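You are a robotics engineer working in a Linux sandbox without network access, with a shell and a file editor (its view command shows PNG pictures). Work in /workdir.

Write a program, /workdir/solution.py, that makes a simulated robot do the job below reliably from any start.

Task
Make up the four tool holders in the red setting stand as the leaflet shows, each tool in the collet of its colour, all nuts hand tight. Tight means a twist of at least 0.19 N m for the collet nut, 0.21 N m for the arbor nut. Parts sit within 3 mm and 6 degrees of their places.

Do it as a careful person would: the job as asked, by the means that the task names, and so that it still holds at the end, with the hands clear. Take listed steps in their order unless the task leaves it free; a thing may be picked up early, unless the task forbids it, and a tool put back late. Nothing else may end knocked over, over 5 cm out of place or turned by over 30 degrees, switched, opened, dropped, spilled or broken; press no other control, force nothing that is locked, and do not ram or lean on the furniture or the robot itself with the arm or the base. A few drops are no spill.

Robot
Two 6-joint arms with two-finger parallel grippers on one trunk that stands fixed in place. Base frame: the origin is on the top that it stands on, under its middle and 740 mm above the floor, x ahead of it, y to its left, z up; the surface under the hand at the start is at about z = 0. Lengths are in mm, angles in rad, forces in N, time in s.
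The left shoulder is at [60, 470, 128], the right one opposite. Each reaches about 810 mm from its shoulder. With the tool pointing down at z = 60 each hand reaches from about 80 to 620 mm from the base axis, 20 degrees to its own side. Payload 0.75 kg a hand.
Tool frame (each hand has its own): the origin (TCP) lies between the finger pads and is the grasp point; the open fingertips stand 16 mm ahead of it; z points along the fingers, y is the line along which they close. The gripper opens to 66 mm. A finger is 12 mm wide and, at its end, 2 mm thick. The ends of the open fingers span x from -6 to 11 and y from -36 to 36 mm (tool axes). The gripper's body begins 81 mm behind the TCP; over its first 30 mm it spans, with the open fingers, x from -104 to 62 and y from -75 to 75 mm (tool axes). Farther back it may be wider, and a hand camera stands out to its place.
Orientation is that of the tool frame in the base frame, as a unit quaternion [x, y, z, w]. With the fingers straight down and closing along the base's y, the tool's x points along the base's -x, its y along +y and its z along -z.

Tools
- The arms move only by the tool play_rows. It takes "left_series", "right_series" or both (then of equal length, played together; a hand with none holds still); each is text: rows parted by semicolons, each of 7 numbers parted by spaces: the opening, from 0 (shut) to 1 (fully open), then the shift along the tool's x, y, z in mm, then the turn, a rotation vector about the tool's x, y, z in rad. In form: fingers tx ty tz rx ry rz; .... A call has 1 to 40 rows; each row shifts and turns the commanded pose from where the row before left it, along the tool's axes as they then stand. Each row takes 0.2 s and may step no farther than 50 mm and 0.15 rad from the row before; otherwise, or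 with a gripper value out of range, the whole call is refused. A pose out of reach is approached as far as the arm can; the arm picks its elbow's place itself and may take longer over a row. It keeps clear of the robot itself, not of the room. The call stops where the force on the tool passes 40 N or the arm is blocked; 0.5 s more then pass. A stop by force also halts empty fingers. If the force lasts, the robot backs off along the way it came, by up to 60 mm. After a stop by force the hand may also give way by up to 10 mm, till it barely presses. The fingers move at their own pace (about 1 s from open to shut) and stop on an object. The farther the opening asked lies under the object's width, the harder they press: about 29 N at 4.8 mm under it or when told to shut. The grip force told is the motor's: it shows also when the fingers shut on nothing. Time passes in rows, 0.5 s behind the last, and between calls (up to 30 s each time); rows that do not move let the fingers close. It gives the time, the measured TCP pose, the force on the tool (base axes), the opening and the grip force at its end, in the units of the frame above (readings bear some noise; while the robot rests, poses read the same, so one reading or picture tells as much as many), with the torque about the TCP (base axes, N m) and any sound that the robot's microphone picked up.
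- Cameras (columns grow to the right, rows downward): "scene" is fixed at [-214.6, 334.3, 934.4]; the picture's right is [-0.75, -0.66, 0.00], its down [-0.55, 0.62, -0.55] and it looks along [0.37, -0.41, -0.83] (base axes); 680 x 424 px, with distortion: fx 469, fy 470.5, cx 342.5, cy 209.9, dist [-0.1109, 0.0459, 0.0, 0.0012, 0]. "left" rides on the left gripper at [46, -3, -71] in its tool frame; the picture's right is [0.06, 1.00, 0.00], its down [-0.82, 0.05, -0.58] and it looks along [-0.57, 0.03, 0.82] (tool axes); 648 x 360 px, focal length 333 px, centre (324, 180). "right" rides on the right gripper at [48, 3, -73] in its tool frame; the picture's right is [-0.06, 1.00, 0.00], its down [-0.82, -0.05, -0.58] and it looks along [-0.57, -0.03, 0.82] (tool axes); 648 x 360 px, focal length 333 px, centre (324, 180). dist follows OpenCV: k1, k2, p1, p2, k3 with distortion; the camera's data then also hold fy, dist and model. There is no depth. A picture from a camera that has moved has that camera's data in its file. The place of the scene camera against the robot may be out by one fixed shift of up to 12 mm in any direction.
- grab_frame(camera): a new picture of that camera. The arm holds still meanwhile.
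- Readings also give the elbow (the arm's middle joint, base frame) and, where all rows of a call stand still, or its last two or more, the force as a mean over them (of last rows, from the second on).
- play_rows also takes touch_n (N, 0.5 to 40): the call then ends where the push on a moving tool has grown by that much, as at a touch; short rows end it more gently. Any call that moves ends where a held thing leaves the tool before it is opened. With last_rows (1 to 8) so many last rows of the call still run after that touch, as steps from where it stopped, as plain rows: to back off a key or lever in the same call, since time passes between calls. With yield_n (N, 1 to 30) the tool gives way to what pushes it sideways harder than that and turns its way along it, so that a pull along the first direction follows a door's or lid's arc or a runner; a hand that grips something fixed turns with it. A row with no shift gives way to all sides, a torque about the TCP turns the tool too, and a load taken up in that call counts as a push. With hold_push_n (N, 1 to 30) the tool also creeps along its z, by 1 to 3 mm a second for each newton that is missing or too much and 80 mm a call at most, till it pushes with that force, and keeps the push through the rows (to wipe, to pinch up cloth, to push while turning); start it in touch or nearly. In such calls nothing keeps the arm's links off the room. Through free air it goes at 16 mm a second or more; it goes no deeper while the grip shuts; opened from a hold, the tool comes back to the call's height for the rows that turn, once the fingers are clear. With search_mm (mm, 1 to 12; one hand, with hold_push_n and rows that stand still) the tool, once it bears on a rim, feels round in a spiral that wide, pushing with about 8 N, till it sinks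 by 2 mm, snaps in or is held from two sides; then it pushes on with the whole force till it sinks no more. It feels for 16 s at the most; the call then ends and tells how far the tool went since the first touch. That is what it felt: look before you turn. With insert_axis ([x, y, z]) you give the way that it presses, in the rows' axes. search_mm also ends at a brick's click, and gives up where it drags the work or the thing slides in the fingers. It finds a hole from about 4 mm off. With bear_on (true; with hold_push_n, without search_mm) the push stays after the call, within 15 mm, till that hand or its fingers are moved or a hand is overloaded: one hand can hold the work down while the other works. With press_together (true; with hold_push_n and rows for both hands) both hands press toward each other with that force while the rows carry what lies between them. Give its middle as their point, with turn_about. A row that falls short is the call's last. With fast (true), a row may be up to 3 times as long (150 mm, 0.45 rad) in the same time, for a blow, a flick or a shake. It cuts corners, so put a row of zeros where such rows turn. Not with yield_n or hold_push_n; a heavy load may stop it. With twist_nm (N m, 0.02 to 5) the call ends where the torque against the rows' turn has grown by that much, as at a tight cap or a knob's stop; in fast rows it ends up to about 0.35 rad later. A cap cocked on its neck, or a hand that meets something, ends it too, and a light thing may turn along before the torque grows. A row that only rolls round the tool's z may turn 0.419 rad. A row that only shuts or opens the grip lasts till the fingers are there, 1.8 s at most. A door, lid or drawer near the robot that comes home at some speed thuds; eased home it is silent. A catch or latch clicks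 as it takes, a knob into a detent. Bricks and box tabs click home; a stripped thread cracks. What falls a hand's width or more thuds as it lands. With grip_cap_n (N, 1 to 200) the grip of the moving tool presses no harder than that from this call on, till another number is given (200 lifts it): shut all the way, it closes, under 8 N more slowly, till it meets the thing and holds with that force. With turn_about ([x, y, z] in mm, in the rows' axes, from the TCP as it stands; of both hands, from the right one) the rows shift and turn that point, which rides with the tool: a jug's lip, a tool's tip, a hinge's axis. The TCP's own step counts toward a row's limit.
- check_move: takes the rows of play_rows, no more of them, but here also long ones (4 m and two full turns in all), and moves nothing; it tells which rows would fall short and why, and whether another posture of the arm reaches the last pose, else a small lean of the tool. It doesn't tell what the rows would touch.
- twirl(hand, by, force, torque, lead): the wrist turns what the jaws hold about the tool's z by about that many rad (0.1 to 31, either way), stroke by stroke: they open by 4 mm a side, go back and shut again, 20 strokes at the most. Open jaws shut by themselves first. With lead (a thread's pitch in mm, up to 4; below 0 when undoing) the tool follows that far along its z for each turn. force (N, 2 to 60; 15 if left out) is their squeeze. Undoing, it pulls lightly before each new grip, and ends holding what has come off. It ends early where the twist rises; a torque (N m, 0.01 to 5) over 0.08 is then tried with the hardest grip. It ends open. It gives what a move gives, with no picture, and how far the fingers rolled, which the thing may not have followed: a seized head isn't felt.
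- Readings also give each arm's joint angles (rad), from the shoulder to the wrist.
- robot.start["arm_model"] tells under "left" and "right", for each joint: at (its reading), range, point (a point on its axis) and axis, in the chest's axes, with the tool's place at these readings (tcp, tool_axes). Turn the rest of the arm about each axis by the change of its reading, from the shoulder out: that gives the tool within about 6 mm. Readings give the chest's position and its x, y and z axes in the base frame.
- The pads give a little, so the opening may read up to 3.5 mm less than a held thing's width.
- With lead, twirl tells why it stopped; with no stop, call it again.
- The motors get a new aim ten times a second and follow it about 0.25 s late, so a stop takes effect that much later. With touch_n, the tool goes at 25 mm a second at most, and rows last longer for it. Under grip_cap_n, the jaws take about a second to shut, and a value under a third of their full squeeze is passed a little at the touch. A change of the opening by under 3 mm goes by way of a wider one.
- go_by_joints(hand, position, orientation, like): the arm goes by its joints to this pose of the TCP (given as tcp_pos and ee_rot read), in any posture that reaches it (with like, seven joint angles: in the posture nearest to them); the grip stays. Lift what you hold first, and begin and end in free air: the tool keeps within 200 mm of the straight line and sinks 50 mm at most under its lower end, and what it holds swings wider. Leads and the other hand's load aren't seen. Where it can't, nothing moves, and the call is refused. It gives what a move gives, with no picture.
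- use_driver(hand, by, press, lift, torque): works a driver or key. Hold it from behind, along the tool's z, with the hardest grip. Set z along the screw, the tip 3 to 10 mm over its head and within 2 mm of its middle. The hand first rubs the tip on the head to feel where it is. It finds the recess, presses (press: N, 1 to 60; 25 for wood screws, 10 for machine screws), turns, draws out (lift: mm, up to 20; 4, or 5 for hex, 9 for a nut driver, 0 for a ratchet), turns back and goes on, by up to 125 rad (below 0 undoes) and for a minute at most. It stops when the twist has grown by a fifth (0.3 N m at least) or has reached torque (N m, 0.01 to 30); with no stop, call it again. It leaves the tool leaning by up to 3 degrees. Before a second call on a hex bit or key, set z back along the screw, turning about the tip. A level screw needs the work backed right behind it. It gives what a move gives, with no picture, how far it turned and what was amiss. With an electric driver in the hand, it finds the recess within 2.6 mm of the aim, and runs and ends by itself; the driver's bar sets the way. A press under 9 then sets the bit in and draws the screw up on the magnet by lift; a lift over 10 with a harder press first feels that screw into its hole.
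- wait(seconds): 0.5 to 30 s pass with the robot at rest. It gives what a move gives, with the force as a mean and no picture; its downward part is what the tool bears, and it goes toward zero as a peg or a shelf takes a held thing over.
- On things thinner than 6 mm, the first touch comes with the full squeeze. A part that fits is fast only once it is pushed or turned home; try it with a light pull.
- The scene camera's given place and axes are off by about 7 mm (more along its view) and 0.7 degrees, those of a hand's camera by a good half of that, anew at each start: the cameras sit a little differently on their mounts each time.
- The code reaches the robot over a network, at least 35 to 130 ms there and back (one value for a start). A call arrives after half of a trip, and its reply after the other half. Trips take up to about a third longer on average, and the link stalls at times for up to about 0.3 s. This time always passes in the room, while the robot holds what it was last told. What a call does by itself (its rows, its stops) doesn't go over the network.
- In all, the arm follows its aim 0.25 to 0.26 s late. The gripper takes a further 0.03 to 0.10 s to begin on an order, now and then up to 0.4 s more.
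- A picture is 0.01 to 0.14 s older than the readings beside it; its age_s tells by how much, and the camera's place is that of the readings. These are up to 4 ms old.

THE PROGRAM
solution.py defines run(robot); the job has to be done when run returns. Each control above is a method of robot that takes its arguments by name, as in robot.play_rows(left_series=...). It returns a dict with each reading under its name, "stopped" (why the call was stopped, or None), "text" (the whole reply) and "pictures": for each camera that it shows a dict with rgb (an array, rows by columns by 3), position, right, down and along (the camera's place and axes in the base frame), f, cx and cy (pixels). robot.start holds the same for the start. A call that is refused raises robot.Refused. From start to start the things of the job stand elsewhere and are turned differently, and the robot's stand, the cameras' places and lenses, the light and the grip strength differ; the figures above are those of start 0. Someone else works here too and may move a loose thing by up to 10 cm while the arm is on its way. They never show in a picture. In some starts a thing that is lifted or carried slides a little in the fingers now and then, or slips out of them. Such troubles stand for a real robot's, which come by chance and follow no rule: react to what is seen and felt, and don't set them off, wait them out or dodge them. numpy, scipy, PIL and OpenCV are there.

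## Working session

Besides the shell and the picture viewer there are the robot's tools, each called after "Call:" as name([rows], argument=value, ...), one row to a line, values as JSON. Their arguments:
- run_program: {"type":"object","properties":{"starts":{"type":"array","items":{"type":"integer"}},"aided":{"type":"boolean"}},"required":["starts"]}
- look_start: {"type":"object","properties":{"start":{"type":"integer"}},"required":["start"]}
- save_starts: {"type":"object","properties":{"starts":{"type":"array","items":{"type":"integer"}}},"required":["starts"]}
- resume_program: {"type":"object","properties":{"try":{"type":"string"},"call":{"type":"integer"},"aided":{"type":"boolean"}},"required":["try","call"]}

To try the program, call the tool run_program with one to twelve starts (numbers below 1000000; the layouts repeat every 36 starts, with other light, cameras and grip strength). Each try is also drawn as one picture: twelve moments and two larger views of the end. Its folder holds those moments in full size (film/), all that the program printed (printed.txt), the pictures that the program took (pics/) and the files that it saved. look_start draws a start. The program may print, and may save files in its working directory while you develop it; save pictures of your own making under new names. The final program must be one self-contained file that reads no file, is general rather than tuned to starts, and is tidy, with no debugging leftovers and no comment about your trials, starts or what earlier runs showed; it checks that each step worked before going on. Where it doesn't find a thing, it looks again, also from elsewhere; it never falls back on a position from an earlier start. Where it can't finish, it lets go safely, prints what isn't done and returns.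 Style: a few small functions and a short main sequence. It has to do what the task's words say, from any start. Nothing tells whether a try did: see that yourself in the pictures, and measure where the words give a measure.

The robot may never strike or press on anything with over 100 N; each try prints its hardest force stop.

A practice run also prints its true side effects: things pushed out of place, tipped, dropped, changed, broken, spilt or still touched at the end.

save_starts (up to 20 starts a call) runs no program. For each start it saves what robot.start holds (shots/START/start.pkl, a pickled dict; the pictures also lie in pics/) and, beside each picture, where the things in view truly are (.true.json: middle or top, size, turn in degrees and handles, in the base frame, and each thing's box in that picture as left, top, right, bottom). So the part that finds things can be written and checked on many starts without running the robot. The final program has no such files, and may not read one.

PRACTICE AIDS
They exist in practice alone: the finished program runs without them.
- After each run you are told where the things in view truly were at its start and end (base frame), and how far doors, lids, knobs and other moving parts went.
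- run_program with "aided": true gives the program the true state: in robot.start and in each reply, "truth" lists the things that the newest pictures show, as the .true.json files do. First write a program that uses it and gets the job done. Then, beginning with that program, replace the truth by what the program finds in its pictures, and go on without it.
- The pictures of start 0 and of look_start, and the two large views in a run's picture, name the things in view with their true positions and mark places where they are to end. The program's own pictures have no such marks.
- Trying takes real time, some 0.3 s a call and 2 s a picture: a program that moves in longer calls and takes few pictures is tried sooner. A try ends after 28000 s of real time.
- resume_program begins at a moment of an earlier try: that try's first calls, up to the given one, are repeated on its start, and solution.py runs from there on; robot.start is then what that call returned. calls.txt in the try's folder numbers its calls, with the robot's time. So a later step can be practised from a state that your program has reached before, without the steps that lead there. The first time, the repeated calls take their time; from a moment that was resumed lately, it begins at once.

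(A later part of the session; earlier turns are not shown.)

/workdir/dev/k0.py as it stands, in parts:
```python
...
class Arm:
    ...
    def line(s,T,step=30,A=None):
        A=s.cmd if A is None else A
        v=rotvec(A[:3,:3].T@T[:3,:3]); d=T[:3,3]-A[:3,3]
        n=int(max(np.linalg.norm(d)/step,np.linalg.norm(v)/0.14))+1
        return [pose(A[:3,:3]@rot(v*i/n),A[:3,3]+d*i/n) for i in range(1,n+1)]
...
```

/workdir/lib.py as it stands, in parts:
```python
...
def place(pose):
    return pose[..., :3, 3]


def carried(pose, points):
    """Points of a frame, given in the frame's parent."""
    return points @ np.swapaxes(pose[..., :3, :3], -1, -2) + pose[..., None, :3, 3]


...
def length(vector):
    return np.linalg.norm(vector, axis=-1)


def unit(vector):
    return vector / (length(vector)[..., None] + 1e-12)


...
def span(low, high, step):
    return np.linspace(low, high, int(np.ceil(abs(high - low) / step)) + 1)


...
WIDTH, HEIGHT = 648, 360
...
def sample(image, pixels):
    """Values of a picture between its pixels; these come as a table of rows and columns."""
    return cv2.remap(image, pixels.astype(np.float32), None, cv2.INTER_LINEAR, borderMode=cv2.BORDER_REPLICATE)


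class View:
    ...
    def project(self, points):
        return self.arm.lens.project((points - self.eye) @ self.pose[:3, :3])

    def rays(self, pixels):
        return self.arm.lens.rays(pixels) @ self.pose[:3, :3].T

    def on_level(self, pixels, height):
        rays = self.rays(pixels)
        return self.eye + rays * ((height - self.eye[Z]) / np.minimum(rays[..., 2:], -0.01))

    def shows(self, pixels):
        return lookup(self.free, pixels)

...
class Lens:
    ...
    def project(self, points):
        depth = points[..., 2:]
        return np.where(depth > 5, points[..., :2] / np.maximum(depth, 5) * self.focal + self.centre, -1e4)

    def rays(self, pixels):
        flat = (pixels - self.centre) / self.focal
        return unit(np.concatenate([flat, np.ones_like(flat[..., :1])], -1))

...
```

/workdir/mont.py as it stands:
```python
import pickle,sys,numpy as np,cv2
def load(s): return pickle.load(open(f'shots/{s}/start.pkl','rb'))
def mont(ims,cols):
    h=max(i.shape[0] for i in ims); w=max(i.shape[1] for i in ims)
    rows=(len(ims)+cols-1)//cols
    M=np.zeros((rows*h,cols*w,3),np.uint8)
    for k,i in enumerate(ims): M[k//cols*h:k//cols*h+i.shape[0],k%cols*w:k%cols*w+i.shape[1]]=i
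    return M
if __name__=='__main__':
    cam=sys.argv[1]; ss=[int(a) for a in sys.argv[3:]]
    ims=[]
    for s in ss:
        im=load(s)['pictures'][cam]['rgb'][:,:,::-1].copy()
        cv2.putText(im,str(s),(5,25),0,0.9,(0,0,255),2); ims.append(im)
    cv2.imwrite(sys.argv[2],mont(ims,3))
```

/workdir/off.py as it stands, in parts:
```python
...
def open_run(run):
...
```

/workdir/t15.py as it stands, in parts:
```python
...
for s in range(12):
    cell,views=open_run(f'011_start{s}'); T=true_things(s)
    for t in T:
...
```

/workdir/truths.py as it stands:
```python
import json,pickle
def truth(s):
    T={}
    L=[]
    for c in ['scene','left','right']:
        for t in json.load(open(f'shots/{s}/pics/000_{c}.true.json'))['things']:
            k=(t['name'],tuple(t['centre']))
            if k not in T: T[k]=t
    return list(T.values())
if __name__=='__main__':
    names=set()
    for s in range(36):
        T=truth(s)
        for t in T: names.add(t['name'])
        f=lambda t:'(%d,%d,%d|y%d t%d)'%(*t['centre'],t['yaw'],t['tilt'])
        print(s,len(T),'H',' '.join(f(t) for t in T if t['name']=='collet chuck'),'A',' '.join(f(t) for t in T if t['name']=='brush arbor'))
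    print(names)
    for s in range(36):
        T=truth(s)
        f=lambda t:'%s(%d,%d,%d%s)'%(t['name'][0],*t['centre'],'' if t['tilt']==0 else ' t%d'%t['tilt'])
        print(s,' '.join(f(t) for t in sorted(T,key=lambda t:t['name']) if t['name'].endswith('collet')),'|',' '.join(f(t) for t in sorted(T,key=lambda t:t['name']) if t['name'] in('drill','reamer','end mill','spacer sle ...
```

View /workdir/tmp/a.png

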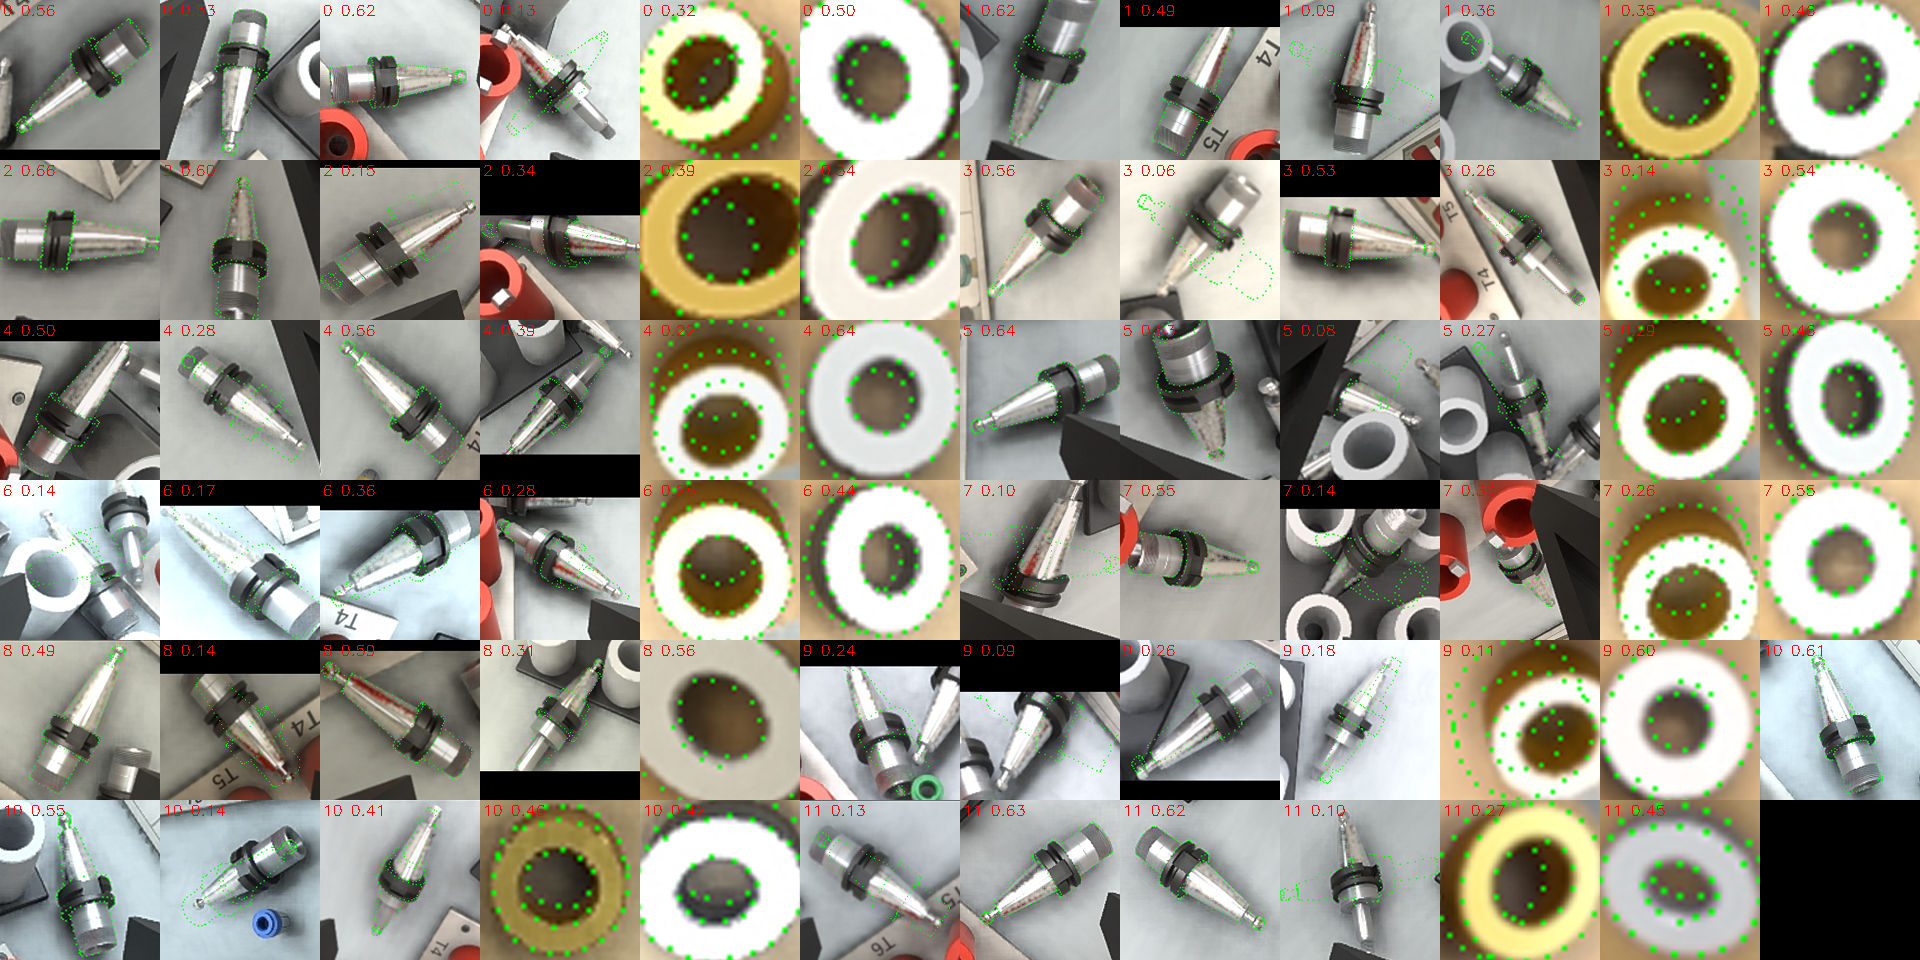

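```bash
cd /workdir; cat > t16.py <<'E'
from off import *
def printed_points(views):
    sift=cv2.SIFT_create(700); F=[]
    for v in views:
        rows,cols=np.indices((HEIGHT//4,WIDTH//4))*4
        far=v.on_level(np.dstack([cols,rows]),0)[...,0]>440
        m=cv2.resize(far.astype(np.uint8),(WIDTH,HEIGHT))*v.free
        k,d=sift.detectAndCompute(cv2.cvtColor(v.rgb,cv2.COLOR_RGB2GRAY),m)
        if len(k)>20: F.append((v,v.rays(np.array([p.pt for p in k])),d/length(d)[:,None]))
    P=[]
    for i,(a,ra,da) in enumerate(F):
        for b,rb,db in F[:i]:
            base=b.eye-a.eye
            sim=da@db.T; j=sim.argmax(1); ok=(sim.argmax(0)[j]==np.arange(len(j)))&(sim.max(1)>0.85)
            u,w=ra[ok],rb[j[ok]]; n=np.cross(u,w); s=length(n)
            t=(np.cross(base,w)*n).sum(1)/(s**2+1e-12); miss=np.abs(n@base)/(s+1e-12)
            P.append((a.eye+t[:,None]*u)[(miss<2)&(s>0.15)&(t>50)])
    return np.vstack(P)
ims=[]
for s in range(12):
    cell,views=open_run(f'011_start{s}'); t=time.time(); P=printed_points(views); t=time.time()-t
    P=P[(P[:,2]>15)&(P[:,2]<300)&(P[:,0]>400)&(P[:,0]<750)&(np.abs(P[:,1])<600)]
    best=None
    for yaw in np.radians(span(-20,20,0.5)):
        for lean in np.radians(span(5,30,0.5)):
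            n=np.array([np.cos(yaw)*np.cos(lean),np.sin(yaw)*np.cos(lean),-np.sin(lean)]); d=P@n; h=np.convolve(np.bincount(np.clip(d,0,900).astype(int)),np.ones(4),'same')
            if best is None or h.max()>best[0]: best=(h.max(),yaw,lean,h.argmax(),n)
    c,yaw,lean,d,n=best; I=P[np.abs(P@n-d)<3]; side=np.array([-np.sin(yaw),np.cos(yaw),0]); up=np.cross(n,side); y=I@side
    print(s,round(t,1),len(P),c,np.degrees([yaw,lean]),d,np.percentile(y,[0,1,99,100]),I[:,2].min().round(),I[:,2].max().round())
    if s in(0,5,9,2):
        foot=np.array([np.cos(yaw),np.sin(yaw),0])*d/np.cos(lean)+side*(y.max()+y.min())/2
        U,V=np.meshgrid(np.arange(260,-260,-0.6),np.arange(320,-20,-0.6)); G=foot+U[...,None]*side+V[...,None]*up; acc=0;W=1e-6
        for v in views:
            px=v.project(G); w=v.shows(px)*(np.clip(unit(G-v.eye)@n,0,1)/length(G-v.eye)*300)**6; acc=acc+sample(v.rgb,px)*w[...,None]; W=W+w
        im=(acc/W[...,None]).astype(np.uint8)[...,::-1].copy()
        for k in range(-250,260,50): cv2.line(im,(int((260-k)/.6),0),(int((260-k)/.6),20),(0,0,255),1)
        for k in range(0,320,50): cv2.line(im,(0,int((320-k)/.6)),(20,int((320-k)/.6)),(0,0,255),1)
        ims.append(im)
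cv2.imwrite('tmp/a.png',mont(ims,2))
E
python t16.py
```

```text
0 0.8 628 372.0 [ 6.5 30. ] 415 [-323.4  -321.01   66.72   70.33] 15.0 257.0
1 0.9 1399 830.0 [ 9.5 30. ] 410 [-231.02 -228.55  144.92  159.31] 15.0 258.0
2 0.8 1392 788.0 [-2.5 30. ] 430 [-129.19 -121.15  262.43  321.87] 15.0 241.0
3 1.0 2559 1505.0 [ 0. 30.] 426 [-67.03 -42.25 325.41 332.13] 15.0 197.0
4 0.9 1374 594.0 [-3. 30.] 436 [-75.62 -73.66 312.18 315.9 ] 16.0 236.0
5 1.0 1543 1126.0 [-3.5 30. ] 376 [-70.26 -48.33 337.57 345.12] 15.0 260.0
6 1.0 1617 907.0 [ 1. 30.] 376 [-117.19 -114.62  271.49  282.03] 15.0 215.0
7 0.9 1260 638.0 [ 0.5 29. ] 408 [-81.76 -41.   303.29 308.88] 15.0 213.0
8 1.0 2017 1298.0 [ 3. 30.] 433 [-302.59 -255.05   88.11   94.7 ] 15.0 249.0
9 1.0 2011 1034.0 [-2. 30.] 422 [-84.04 -15.71 331.51 336.17] 15.0 258.0
10 0.8 650 364.0 [-3.5 29.5] 431 [-42.37 -32.95 312.8  361.31] 16.0 192.0
11 0.9 681 314.0 [ 2.5 30. ] 437 [-280.46 -265.73  111.68  315.47] 16.0 255.0
```

View /workdir/tmp/a.png

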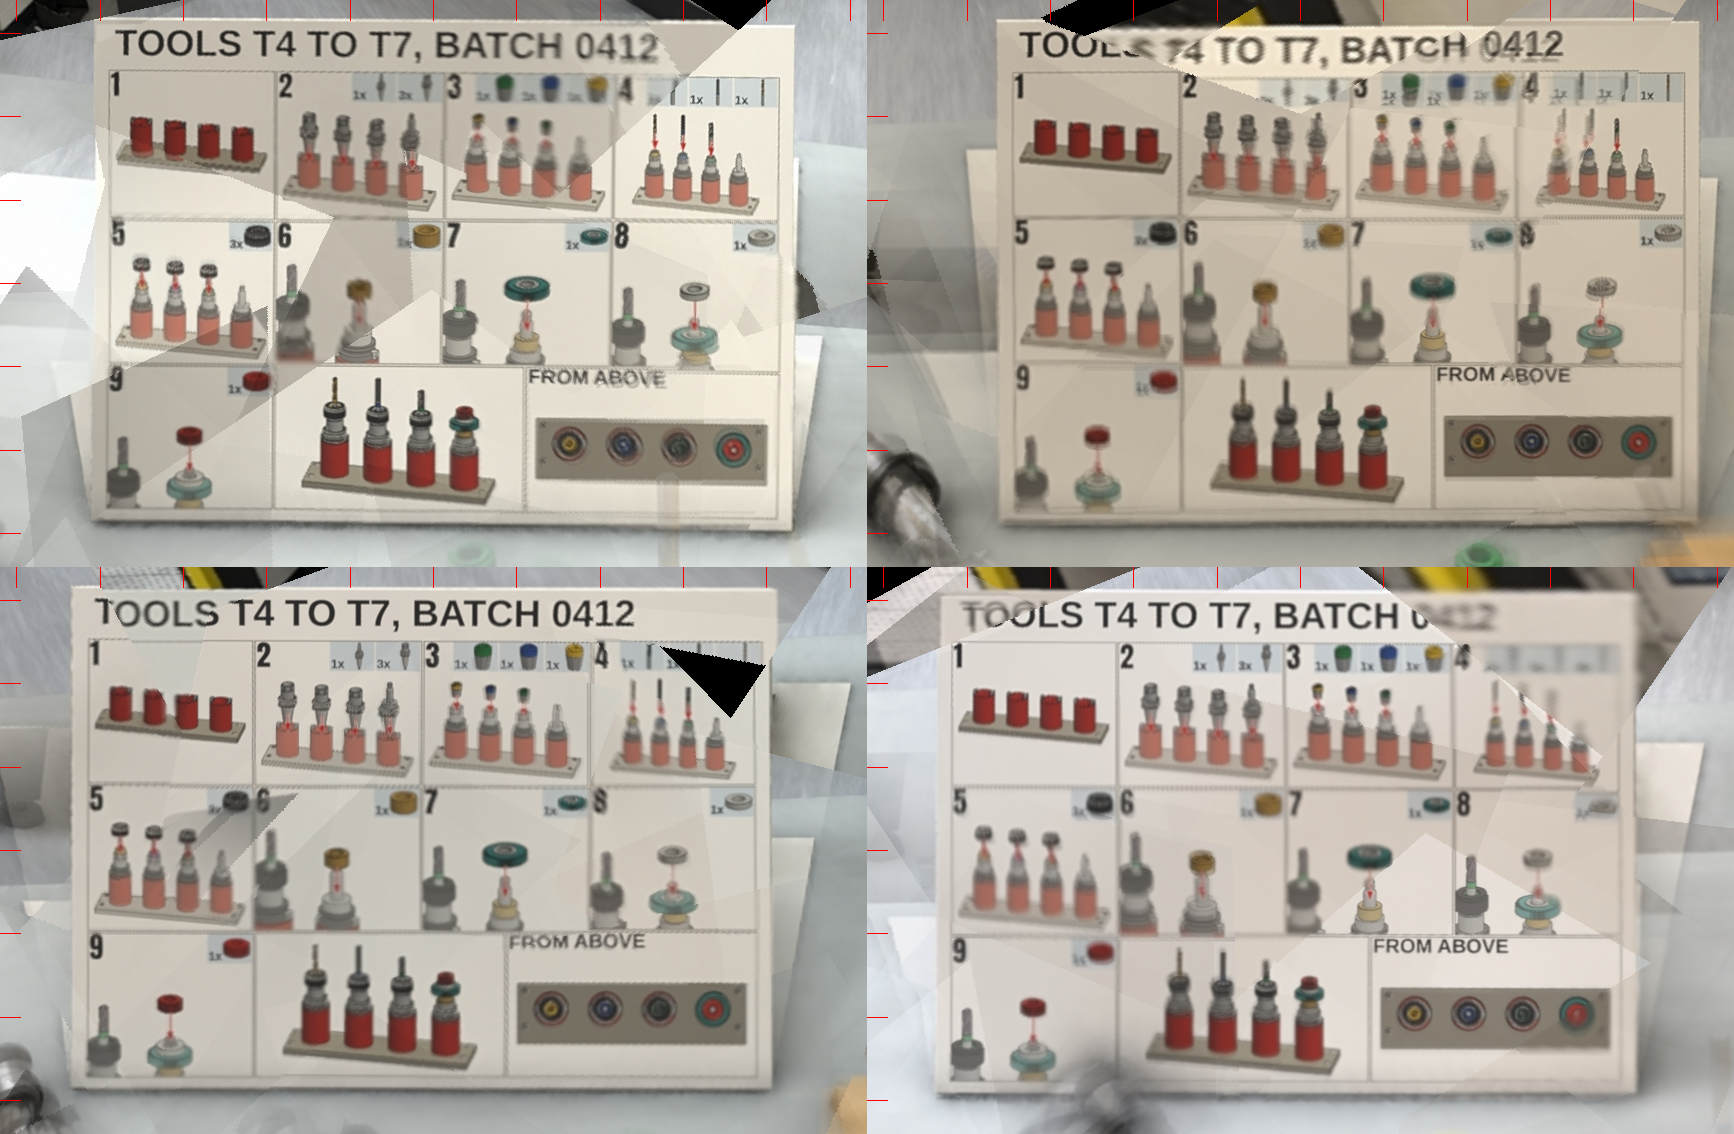

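```bash
cd /workdir; cat > t17.py <<'E'
from off import *
ims=[]
for s,z,y0 in((0,10,-230),(0,80,-230),(5,10,-180),(5,80,-180),(7,24,-500),(10,24,-580)):
    cell,views=open_run(f'011_start{s}')
    Xs,Ys=np.meshgrid(np.arange(-160,240,1.),y0+np.arange(-80,820,1.)-place(cell.stand)[1],indexing='ij'); G=carried(cell.stand,np.dstack([Xs,Ys,0*Xs+z]).reshape(-1,3)).reshape(Xs.shape+(3,)); acc=0;W=1e-9
    for v in views:
        px=v.project(G); w=v.shows(px)*(np.clip(-unit(G-v.eye)[...,2],0,1))**40; acc=acc+sample(v.rgb,px)/v.arm.lens.grey*170*w[...,None]; W=W+w
    im=np.clip(acc/W[...,None],0,255).astype(np.uint8)[...,::-1].copy()
    for k in range(-600,700,50):
        c=int(k-Ys[0,0]); cv2.line(im,(c,0),(c,399),(0,255,0) if k else (0,0,255),1) if k%100==0 else cv2.line(im,(c,0),(c,20),(0,255,0),1)
    for k in range(-150,240,50): cv2.line(im,(0,k+160),(899 if k%100==0 else 20,k+160),(0,255,0) if k else (0,0,255),1)
    ims.append(im)
cv2.imwrite('tmp/a.png',mont(ims,2))
E
python t17.py
```

```text
(no output)
```

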